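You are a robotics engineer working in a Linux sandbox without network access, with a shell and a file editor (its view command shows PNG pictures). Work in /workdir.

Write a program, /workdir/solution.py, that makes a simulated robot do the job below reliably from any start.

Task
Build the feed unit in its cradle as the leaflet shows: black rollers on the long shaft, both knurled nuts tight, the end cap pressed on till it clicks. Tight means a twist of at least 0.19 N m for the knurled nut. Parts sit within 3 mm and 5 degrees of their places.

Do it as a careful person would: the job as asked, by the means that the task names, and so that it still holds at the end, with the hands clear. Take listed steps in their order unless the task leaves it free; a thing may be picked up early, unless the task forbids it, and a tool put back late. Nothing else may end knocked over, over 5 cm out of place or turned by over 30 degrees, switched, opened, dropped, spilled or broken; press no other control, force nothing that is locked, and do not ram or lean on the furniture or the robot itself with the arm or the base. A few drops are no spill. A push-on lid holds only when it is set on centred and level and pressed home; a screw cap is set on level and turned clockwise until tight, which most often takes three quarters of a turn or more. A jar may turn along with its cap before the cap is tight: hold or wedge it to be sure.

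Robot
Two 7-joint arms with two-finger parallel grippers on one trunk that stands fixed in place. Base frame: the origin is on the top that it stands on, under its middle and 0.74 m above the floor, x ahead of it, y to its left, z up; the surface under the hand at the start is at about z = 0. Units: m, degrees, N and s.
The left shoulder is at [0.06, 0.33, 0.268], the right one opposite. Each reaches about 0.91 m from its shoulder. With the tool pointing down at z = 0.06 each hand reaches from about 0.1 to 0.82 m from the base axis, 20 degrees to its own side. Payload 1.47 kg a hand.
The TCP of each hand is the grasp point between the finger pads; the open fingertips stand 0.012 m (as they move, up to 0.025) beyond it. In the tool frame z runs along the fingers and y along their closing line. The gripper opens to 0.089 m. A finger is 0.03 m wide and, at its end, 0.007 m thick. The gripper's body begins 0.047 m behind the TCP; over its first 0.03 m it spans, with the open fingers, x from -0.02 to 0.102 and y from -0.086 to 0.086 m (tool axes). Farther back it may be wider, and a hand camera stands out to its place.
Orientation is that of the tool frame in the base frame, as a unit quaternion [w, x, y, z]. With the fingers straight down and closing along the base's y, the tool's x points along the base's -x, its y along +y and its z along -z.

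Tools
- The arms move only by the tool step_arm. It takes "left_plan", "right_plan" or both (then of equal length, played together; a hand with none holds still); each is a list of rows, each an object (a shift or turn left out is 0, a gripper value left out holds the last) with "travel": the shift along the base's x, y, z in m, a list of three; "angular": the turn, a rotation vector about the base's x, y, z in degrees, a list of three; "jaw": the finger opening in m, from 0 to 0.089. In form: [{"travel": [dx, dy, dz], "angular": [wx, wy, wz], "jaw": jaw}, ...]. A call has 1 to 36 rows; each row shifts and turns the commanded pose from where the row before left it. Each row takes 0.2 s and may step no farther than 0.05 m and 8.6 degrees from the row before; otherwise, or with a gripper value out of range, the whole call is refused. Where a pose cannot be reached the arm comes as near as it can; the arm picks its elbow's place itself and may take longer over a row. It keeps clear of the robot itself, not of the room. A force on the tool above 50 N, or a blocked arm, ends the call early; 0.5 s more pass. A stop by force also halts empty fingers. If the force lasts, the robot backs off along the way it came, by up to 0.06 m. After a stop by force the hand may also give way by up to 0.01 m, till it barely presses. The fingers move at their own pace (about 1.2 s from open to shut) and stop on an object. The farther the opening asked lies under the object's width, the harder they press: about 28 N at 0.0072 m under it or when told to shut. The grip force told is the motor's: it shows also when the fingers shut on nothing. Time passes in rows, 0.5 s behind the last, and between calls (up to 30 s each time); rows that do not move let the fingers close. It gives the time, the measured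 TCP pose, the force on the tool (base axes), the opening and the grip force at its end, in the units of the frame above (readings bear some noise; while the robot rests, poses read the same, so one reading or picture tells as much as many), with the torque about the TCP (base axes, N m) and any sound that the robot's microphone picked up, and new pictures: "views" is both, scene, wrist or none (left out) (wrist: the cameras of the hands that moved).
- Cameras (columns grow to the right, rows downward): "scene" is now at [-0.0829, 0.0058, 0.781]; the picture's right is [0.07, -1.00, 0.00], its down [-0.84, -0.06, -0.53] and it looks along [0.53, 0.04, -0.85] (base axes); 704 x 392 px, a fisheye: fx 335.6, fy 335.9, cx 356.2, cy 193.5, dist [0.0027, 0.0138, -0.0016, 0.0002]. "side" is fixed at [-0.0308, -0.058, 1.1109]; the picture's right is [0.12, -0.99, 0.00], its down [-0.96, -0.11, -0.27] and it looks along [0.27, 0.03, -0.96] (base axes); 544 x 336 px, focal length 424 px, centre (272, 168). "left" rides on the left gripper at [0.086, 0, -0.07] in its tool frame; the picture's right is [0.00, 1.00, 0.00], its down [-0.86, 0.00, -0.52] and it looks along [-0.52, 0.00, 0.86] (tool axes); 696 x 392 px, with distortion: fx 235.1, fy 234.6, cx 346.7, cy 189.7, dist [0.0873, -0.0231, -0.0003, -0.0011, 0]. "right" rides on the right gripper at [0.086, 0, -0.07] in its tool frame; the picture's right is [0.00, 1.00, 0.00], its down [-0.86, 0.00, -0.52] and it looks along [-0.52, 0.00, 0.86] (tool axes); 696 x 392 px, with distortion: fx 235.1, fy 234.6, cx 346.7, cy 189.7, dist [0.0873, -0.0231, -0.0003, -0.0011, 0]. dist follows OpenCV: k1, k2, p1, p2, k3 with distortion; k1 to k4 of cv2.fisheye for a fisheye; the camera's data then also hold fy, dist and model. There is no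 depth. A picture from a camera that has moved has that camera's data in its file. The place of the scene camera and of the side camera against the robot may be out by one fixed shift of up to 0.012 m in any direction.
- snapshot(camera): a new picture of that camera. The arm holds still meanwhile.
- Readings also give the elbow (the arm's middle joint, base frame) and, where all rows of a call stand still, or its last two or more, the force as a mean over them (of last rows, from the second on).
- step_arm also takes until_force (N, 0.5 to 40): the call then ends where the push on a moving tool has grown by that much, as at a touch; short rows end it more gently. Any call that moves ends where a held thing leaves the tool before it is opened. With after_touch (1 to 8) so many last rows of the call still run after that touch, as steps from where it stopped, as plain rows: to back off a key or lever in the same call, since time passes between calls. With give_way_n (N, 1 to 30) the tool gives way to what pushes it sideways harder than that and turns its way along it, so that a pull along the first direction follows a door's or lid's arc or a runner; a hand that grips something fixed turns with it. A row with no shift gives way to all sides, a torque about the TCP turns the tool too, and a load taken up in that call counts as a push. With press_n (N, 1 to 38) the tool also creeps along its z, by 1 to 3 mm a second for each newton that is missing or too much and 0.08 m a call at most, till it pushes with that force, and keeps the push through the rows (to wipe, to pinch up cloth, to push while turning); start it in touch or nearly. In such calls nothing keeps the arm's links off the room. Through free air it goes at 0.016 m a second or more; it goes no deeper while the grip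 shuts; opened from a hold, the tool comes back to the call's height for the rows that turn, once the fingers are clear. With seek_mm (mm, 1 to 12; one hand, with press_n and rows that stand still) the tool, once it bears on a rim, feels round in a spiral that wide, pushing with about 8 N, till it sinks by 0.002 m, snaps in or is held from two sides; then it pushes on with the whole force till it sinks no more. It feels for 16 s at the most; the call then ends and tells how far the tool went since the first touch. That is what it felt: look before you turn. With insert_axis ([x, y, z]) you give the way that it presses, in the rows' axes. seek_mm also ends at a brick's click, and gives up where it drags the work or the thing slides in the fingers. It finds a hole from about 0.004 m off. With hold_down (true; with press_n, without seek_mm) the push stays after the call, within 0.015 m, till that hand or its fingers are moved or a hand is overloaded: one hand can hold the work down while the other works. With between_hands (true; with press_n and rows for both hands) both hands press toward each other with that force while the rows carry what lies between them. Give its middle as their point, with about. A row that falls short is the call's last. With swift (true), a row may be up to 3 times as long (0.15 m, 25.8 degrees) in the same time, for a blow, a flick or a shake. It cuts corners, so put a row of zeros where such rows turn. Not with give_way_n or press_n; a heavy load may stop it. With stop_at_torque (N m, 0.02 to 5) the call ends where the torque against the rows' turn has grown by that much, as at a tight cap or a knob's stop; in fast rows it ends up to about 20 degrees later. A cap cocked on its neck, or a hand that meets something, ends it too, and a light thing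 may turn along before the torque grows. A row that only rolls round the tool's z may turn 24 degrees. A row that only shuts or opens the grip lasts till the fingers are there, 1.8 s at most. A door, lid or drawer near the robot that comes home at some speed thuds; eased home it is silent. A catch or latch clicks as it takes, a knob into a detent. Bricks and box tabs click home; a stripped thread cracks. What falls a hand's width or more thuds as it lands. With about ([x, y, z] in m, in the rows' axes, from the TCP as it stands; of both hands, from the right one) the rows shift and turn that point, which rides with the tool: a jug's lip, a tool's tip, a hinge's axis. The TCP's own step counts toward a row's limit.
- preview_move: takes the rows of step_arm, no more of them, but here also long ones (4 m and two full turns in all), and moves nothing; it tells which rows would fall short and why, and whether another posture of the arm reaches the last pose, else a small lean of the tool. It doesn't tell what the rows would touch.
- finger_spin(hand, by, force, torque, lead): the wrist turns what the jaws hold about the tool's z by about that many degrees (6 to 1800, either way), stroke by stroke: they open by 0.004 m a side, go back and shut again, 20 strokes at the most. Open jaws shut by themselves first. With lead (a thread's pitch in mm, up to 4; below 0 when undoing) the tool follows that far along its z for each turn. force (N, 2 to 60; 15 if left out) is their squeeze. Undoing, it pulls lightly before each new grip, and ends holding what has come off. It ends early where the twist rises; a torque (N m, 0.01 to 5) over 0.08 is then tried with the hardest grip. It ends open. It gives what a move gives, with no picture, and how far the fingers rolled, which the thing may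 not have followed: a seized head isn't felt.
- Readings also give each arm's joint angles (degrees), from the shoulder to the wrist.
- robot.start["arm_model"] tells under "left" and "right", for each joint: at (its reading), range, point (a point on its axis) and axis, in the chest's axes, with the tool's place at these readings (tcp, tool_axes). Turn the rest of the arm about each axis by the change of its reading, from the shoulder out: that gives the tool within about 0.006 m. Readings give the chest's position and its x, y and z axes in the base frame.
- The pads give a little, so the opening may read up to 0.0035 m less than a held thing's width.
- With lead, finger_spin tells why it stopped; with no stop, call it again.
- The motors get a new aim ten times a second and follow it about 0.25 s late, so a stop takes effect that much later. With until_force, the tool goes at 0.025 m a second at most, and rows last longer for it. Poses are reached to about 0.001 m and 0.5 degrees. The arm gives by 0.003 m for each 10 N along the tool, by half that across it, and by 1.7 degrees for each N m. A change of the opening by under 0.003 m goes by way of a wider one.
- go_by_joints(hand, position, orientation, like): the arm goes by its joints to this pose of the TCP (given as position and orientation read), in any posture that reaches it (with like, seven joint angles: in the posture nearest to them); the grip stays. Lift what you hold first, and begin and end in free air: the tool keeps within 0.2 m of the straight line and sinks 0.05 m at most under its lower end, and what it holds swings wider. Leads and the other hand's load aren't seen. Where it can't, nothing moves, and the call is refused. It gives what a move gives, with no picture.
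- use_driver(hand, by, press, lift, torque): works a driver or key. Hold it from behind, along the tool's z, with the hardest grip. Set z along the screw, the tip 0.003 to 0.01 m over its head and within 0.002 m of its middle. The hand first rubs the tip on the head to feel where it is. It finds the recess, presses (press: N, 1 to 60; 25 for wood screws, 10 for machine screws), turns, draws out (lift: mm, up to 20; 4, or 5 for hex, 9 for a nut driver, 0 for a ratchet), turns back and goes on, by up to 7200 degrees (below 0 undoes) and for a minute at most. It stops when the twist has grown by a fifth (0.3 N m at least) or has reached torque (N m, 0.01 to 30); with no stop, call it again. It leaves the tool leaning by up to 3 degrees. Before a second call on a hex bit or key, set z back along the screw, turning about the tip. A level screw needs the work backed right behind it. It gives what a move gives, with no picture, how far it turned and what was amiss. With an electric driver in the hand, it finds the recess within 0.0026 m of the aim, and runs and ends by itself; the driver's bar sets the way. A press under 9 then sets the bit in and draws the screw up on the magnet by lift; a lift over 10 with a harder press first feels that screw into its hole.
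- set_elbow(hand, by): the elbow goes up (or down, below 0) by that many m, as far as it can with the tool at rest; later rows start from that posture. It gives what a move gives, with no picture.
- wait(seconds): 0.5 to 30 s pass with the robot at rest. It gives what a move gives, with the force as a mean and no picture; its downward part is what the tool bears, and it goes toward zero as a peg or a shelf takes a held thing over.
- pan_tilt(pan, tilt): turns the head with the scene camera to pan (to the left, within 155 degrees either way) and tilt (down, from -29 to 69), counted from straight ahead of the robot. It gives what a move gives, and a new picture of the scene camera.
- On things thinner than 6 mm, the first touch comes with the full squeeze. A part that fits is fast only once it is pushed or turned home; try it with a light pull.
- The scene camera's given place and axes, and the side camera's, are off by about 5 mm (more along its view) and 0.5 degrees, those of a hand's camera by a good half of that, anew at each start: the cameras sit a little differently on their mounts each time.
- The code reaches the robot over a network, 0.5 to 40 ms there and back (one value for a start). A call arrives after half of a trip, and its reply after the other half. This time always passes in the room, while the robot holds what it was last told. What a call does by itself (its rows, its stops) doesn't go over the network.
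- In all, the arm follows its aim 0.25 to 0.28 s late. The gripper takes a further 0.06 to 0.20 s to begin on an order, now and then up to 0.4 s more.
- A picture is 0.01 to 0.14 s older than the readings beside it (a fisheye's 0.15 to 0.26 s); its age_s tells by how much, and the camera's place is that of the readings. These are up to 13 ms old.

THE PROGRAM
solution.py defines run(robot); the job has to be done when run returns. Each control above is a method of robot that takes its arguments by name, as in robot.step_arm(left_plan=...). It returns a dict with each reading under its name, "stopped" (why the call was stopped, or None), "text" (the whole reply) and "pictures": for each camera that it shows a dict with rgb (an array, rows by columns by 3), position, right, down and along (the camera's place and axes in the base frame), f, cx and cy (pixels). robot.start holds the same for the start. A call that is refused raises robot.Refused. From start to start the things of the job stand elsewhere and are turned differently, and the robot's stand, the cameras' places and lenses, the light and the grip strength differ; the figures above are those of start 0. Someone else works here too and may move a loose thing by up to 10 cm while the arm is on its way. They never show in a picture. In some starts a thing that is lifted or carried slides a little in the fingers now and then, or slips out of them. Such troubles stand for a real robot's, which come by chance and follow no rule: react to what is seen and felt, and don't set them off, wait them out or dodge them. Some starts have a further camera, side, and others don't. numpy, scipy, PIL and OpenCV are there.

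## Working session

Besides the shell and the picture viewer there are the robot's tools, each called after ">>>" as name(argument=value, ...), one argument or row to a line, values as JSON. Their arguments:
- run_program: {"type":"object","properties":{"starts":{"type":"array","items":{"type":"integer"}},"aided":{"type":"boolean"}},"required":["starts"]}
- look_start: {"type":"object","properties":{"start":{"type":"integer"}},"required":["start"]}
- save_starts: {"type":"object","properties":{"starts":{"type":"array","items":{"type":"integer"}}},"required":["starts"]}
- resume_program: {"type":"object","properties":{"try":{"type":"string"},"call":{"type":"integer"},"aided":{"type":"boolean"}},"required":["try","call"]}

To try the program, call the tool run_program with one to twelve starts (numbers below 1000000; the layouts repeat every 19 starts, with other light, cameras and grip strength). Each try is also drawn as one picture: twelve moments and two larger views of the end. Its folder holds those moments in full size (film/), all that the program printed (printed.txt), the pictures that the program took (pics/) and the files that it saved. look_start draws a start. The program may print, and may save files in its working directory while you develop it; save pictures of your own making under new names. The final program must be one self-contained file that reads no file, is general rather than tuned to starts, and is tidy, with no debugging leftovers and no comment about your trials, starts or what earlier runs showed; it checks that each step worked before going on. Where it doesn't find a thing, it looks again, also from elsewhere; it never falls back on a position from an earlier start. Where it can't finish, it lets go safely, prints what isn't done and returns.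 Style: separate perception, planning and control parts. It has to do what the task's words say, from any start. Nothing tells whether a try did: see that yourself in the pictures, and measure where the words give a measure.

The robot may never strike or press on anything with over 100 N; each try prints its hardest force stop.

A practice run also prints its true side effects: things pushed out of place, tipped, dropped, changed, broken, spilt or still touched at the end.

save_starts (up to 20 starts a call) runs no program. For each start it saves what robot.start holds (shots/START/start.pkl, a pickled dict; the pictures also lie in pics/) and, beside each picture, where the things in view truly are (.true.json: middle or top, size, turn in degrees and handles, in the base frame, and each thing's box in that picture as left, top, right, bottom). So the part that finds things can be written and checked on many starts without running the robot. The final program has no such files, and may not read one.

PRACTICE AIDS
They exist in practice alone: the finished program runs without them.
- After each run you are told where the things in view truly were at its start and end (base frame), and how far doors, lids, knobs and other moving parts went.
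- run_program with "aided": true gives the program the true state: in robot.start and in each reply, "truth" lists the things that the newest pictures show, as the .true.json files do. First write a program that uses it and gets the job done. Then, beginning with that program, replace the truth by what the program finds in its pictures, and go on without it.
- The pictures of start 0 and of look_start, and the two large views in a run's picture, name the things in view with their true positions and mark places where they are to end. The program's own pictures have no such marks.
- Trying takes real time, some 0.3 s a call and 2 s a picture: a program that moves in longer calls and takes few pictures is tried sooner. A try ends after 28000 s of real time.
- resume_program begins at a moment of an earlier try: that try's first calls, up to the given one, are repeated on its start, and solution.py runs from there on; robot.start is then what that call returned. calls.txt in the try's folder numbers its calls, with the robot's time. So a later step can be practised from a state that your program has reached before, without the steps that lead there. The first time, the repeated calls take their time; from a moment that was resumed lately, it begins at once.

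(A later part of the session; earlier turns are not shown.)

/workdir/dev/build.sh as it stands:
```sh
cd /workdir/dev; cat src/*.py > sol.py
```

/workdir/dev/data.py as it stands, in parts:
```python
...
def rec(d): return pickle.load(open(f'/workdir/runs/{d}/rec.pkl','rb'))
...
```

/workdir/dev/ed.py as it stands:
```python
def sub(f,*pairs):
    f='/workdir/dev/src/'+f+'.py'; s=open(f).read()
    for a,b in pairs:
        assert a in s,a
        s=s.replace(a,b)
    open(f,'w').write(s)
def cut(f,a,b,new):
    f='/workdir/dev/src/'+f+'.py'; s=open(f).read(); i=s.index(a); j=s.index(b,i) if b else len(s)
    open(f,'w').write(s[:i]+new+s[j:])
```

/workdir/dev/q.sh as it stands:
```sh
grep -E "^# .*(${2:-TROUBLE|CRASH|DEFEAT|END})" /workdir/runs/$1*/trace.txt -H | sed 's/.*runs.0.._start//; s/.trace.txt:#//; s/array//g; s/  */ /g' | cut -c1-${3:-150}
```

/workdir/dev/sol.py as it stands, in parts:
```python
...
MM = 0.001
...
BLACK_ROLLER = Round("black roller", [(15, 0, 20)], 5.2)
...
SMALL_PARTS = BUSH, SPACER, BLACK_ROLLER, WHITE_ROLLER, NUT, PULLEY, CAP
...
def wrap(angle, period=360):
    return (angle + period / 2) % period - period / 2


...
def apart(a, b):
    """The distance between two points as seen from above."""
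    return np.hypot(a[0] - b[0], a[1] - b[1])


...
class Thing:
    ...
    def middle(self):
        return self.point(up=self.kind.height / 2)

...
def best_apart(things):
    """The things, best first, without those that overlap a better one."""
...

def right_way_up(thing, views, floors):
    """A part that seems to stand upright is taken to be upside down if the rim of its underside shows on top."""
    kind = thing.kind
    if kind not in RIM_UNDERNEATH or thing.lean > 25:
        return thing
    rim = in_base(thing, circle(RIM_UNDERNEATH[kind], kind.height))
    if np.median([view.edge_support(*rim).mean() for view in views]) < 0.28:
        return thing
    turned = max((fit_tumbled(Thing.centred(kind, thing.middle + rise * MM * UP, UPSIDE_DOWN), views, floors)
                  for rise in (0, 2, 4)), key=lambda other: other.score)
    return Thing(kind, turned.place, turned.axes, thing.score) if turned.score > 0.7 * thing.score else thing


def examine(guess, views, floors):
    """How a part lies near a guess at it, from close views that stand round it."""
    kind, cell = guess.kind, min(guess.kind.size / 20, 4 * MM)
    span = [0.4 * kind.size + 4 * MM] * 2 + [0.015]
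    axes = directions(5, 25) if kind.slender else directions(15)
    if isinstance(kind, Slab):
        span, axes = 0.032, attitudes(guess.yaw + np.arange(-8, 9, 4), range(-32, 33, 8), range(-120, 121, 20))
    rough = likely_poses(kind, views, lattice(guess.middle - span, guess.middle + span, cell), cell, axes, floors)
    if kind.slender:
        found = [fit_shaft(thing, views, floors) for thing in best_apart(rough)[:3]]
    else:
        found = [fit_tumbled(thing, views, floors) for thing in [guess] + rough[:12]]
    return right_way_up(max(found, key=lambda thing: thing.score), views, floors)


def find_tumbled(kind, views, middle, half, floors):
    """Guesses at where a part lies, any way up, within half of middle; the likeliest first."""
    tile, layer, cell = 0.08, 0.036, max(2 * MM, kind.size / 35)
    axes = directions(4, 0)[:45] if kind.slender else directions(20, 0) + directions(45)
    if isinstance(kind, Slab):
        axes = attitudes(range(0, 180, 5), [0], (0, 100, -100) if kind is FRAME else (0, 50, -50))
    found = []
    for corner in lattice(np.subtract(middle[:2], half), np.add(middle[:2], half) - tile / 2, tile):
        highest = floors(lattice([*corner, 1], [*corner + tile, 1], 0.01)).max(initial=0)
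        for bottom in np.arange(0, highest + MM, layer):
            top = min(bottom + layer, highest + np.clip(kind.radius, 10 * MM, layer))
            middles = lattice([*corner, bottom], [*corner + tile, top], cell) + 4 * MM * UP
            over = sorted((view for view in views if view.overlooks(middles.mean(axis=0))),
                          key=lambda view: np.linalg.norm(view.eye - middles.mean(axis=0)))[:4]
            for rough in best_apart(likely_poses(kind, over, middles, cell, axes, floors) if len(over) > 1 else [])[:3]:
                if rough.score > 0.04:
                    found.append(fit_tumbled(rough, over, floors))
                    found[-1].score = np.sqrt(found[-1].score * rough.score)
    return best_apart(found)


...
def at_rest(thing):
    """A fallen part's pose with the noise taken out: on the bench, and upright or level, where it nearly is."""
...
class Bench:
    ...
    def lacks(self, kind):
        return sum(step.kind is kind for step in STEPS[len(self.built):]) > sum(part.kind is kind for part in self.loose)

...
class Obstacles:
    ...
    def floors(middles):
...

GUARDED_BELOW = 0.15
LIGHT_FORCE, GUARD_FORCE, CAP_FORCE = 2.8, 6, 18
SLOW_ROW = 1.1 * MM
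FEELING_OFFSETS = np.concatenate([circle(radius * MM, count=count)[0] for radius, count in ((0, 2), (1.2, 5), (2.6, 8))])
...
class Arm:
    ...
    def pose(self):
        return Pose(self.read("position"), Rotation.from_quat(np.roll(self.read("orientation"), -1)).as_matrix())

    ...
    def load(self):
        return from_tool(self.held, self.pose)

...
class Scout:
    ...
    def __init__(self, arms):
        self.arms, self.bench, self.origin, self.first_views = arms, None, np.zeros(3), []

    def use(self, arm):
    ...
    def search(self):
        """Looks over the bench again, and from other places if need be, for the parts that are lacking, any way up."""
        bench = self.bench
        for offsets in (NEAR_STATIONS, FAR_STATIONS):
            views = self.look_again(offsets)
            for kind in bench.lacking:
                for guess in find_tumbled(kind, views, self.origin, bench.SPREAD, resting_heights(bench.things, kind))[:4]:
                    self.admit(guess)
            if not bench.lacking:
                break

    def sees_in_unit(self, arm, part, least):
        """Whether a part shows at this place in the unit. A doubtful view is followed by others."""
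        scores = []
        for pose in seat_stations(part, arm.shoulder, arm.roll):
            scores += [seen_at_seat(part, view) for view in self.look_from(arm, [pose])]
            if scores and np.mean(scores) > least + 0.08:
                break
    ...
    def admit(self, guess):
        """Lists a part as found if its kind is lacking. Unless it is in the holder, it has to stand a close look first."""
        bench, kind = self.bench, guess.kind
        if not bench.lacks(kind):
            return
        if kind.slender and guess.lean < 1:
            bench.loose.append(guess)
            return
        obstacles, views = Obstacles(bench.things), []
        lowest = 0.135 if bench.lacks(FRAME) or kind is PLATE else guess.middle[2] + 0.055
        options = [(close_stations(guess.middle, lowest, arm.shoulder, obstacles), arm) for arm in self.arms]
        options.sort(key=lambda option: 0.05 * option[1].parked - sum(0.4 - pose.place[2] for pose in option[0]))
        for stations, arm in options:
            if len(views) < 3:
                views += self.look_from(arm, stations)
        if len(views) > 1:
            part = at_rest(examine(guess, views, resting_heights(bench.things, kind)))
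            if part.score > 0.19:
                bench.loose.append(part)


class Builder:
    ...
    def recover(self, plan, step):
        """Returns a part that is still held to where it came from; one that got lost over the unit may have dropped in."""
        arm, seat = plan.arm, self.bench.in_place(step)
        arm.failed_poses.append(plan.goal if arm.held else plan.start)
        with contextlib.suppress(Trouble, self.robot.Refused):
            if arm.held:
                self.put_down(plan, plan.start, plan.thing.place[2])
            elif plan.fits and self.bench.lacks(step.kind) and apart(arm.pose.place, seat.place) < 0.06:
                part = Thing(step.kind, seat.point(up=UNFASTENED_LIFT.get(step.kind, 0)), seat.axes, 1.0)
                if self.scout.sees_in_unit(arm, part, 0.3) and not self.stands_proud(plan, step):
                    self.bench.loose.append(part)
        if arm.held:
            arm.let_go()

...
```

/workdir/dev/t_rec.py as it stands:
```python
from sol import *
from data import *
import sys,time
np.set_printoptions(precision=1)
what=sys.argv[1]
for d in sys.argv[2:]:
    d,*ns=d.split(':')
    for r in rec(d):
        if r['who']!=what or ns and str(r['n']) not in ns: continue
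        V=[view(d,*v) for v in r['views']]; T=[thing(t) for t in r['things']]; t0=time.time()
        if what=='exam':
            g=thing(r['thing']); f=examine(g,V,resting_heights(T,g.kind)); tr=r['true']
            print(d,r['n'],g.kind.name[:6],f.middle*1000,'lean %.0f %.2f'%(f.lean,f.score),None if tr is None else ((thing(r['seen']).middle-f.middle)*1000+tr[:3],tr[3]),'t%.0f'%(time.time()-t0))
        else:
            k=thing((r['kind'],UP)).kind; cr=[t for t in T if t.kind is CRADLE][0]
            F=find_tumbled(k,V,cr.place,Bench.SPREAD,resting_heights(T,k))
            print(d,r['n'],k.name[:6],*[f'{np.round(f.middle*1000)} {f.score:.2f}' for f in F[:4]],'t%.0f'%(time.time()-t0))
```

View /workdir/pics/m.png

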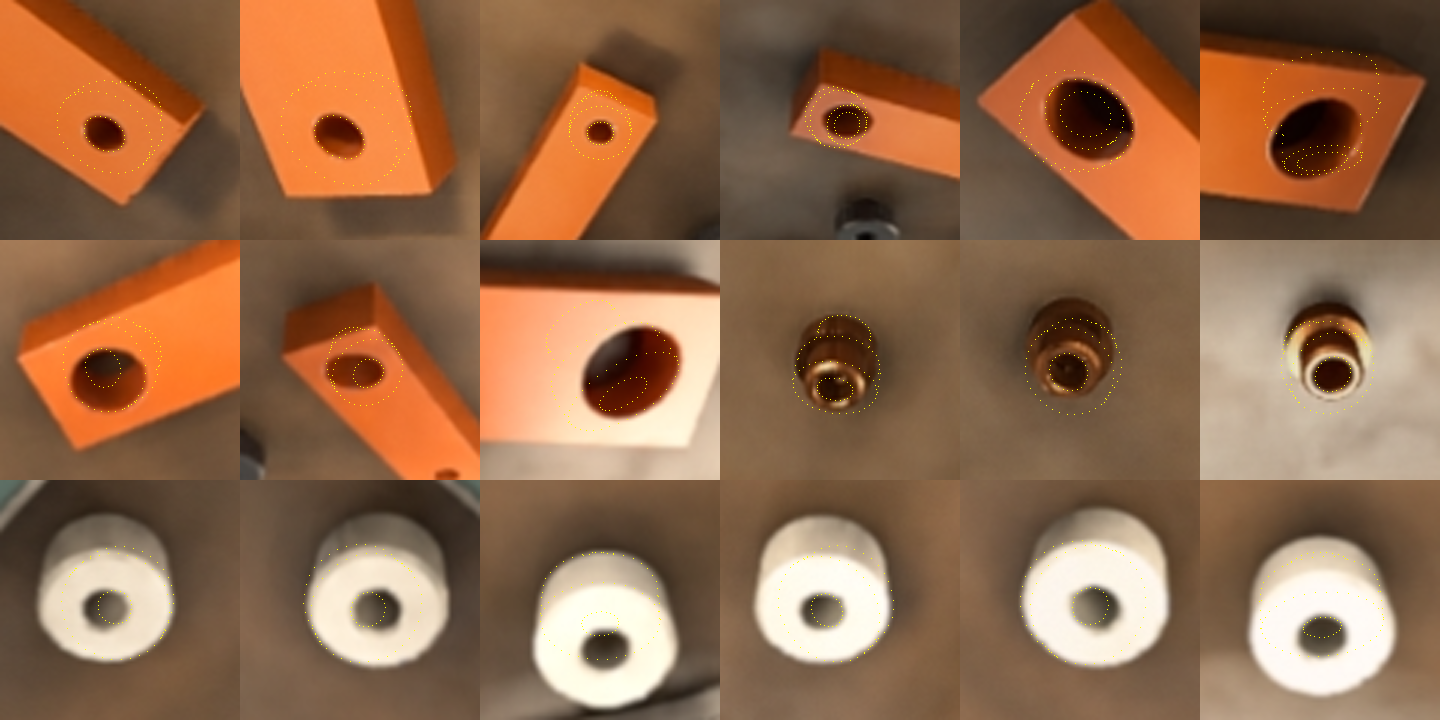

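```bash
cd /workdir/dev; cp -r src src_028; python3 - <<'E'
from ed import *
sub('b_see',('''def right_way_up(thing''','''def could_rest(thing, floors):
    """Whether a small part stands on an end or lies on two of its rims, or else has something near it to lean on."""
    _, _, heights, radii = thing.kind.hull.T
    lows = np.sort(heights * thing.axes[2, 2] - radii * np.hypot(*thing.axes[:2, 2]))
    return abs(wrap(thing.lean, 180)) < 14 or lows[1] - lows[0] < 1.5 * MM or floors(thing.middle[None])[0] > 0


def right_way_up(thing'''),
('''for thing in [guess] + rough[:12]]
''','''for thing in [guess] + rough[:12]]
    for thing in found:
        if kind in SMALL_PARTS and not could_rest(at_rest(thing), floors):
            thing.score *= 0.65
'''))
sub('d_act',('''GUARDED_BELOW = 0.15
''','''GUARDED_BELOW = 0.15
DOUBTFUL_SCORE, SURE_SCORE = 0.17, 0.27
'''),
('''        self.arms, self.bench, self.origin, self.first_views = arms, None, np.zeros(3), []
''','''        self.arms, self.bench, self.origin = arms, None, np.zeros(3)
        self.first_views, self.doubtful = [], []
'''),
('''        """Looks over the bench again, and from other places if need be, for the parts that are lacking, any way up."""
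        bench = self.bench
''','''        """Looks over the bench again, and from other places if need be, for the parts that are lacking, any way up.

        Doubtful finds count only where there are no others, and less so where a hand has gone for them in vain.
        """
        bench = self.bench
'''),
('''            if not bench.lacking:
                break
''','''            if not bench.lacking:
                break
        for part in self.doubtful:
            part.score *= 0.85 ** sum(apart(part.middle, pose.place) < 0.03 for arm in self.arms for pose in arm.failed_poses)
        for part in best_apart(self.doubtful):
            if bench.lacks(part.kind) and all(apart(part.middle, other.middle) > 0.012 for other in bench.loose):
                bench.loose.append(part)
        self.doubtful = []
'''),
('''            if part.score > 0.19:
                bench.loose.append(part)
''','''            if part.score > DOUBTFUL_SCORE:
                (bench.loose if part.score > SURE_SCORE else self.doubtful).append(part)
'''),
('''        arm.failed_poses.append(plan.goal if arm.held else plan.start)
''','''        arm.failed_poses.append(plan.goal if arm.held else plan.start)
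        if plan.thing in self.bench.loose and plan.thing.score < SURE_SCORE:
            self.bench.loose.remove(plan.thing)
'''))
E
sh build.sh; OMP_NUM_THREADS=1 python3 t_rec.py exam 028_start94:474:598 028_start93:398:609:299:670 028_start90:458:516 027_start92:674 025_start71:157 024_start73:893
python3 - <<'E'
import glob,pickle,numpy as np,collections
good=collections.defaultdict(list)
for f in sorted(glob.glob('/workdir/runs/02[4-8]_*/rec.pkl')):
    for r in pickle.load(open(f,'rb')):
        if r['who']=='exam':
            t=r['true']
            if t is not None and np.linalg.norm(t[:3])<5: good[r['seen'][0]].append(r['seen'][3])
for k,v in good.items(): print(k,len(v),np.round(np.percentile(v,[0,10,25,50]),2))
E
```

```text
028_start94 474 flange [377.1 284.4   8. ] lean 4 0.22 (array([ -15. , -273.4,    1.1]), np.float64(0.0)) t2
028_start94 598 flange [447.1 293.1  13.1] lean 136 0.15 (array([ -85. , -282.2,   -4.1]), np.float64(0.0)) t2
028_start93 299 flange [319.9  -7.8  25.1] lean 35 0.50 (array([ 0.1, -0.3, -0.1]), np.float64(36.0)) t2
028_start93 398 flange [438.9 389.7   9.6] lean 32 0.14 (array([ -60.8, -249.7,   -0.6]), np.float64(0.0)) t2
028_start93 609 flange [425.6  48.   10.1] lean 11 0.19 (array([-0.6,  3. , -1.1]), np.float64(180.0)) t2
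028_start93 670 flange [420.4  26.    8.9] lean 73 0.41 (array([-0.4,  0. ,  0.1]), np.float64(72.0)) t2
028_start90 458 knurle [508.   80.9  12.5] lean 38 0.23 None t2
028_start90 516 knurle [462.2 146.   11.1] lean 9 0.17 None t2
027_start92 674 knurle [313.2 -84.1 117.2] lean 53 0.31 None t2
025_start71 157 knurle [227.5 292.5  13.5] lean 90 0.27 None t2
024_start73 893 knurle [404.  152.   13.7] lean 90 0.21 None t2
white roller 13 [0.3  0.31 0.33 0.46]
long shaft 10 [0.21 0.21 0.25 0.29]
flanged bush 90 [0.21 0.35 0.38 0.44]
lower frame 30 [0.32 0.42 0.45 0.48]
black roller 13 [0.17 0.18 0.18 0.22]
short shaft 15 [0.21 0.22 0.23 0.27]
spacer sleeve 11 [0.18 0.2  0.32 0.37]
top plate 15 [0.4  0.47 0.51 0.56]
knurled nut 2 [0.29 0.3  0.32 0.35]
```

```bash
cd /workdir/dev; python3 - <<'E'
from ed import *
sub('b_see',('''def find_tumbled(''','''def is_beyond_doubt(part):
    """Whether a part that has been examined showed clearly. Shafts and black rollers never show very well."""
    return part.score > (0.21 if part.kind.slender or part.kind is BLACK_ROLLER else 0.27)


def find_tumbled('''))
sub('d_act',('''DOUBTFUL_SCORE, SURE_SCORE = 0.17, 0.27
''',''),
('''            if part.score > DOUBTFUL_SCORE:
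                (bench.loose if part.score > SURE_SCORE else self.doubtful).append(part)
''','''            if part.score > 0.175:
                (bench.loose if is_beyond_doubt(part) else self.doubtful).append(part)
'''),
('plan.thing.score < SURE_SCORE','not is_beyond_doubt(plan.thing)'))
E
sh build.sh; cp sol.py ../solution.py; cd ..; python3 -m py_compile solution.py; grep -n "SURE_SCORE\|DOUBTFUL_SCORE" solution.py; awk 'length>130' solution.py | wc -l; wc -l solution.py; sh dev/q.sh 028 "TAKE . knurled nut.* 11[0-9]\.\]" 120; grep -h "^#.*SEEN sees_in_unit" runs/028_*/trace.txt | wc -l; for r in runs/028_*; do echo ${r:14} $(grep " fing " $r/trace.txt | awk '{print $NF}' | tr '\n' ' '); done
```

```text
2
2012 solution.py
76 513 TAKE 4 knurled nut left aside cost 15.6 [320. -4. 119.] lean 180 tilt 24 -58 roll 114 114 t 809.7
81 804 TAKE 4 knurled nut right aside cost 2.2 [ 314. -276. 118.] lean 90 tilt 8 -58 roll 53 69 t 1276.2
93 986 TAKE 4 knurled nut right aside cost 1.5 [328. 29. 111.] lean 45 tilt 15 -30 roll 91 167 t 1597.4
194
76 1000.0 900.0 85.0
77 1000.0 900.0 113.0
79 1020.0 930.0 31.0
81 1030.0 920.0 41.0
82 1010.0 940.0 41.0
83 1050.0 900.0 31.0
85 1040.0 900.0 105.0
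87 1000.0 900.0 85.0
90
91 1050.0 900.0 31.0
93 1000.0 900.0 86.0
94
```

```bash
cd /workdir; grep -H '^#' runs/028_*/trace.txt | grep -A1 "SEEN sees_in_unit" | grep -B1 " DOWN " | sed 's/runs.028_start//; s/.trace.txt:#//' | tr -s ' ' | cut -c1-120 | head; awk 'length>130' solution.py
```

```text
76 261 SEEN sees_in_unit flanged bush [ 0.3 -1.6 0. ] 0.62 true [ 3.4 -2.5 10. 0. ]
76 267 DOWN [322.3 -39.4 63.1] True
--
79 406 SEEN sees_in_unit top plate [-0.3 -0.4 0. ] 0.59 true [-0.1 0.3 0. 0. ]
79 413 DOWN [ 322. -325.6 129.4] True
--
90 120 SEEN sees_in_unit lower frame [-0.1 -0.2 0. ] 0.60 true [-0.6 -0.1 0. 0. ]
90 126 DOWN [322.7 -36.5 44.4] True
            yield Grasp(abs(tilt) / 20 + abs(lever) / 0.04, shifted(pose, max(1.5 * MM - lowest, 0) * thing.axes[:, 2]), kind.width)
    skews, holds = (0, 25, 65, 90), itertools.product([thing.middle], (0, 9.5 * MM, -9.5 * MM), (lowest, thing.middle[2] - 4 * MM))
```

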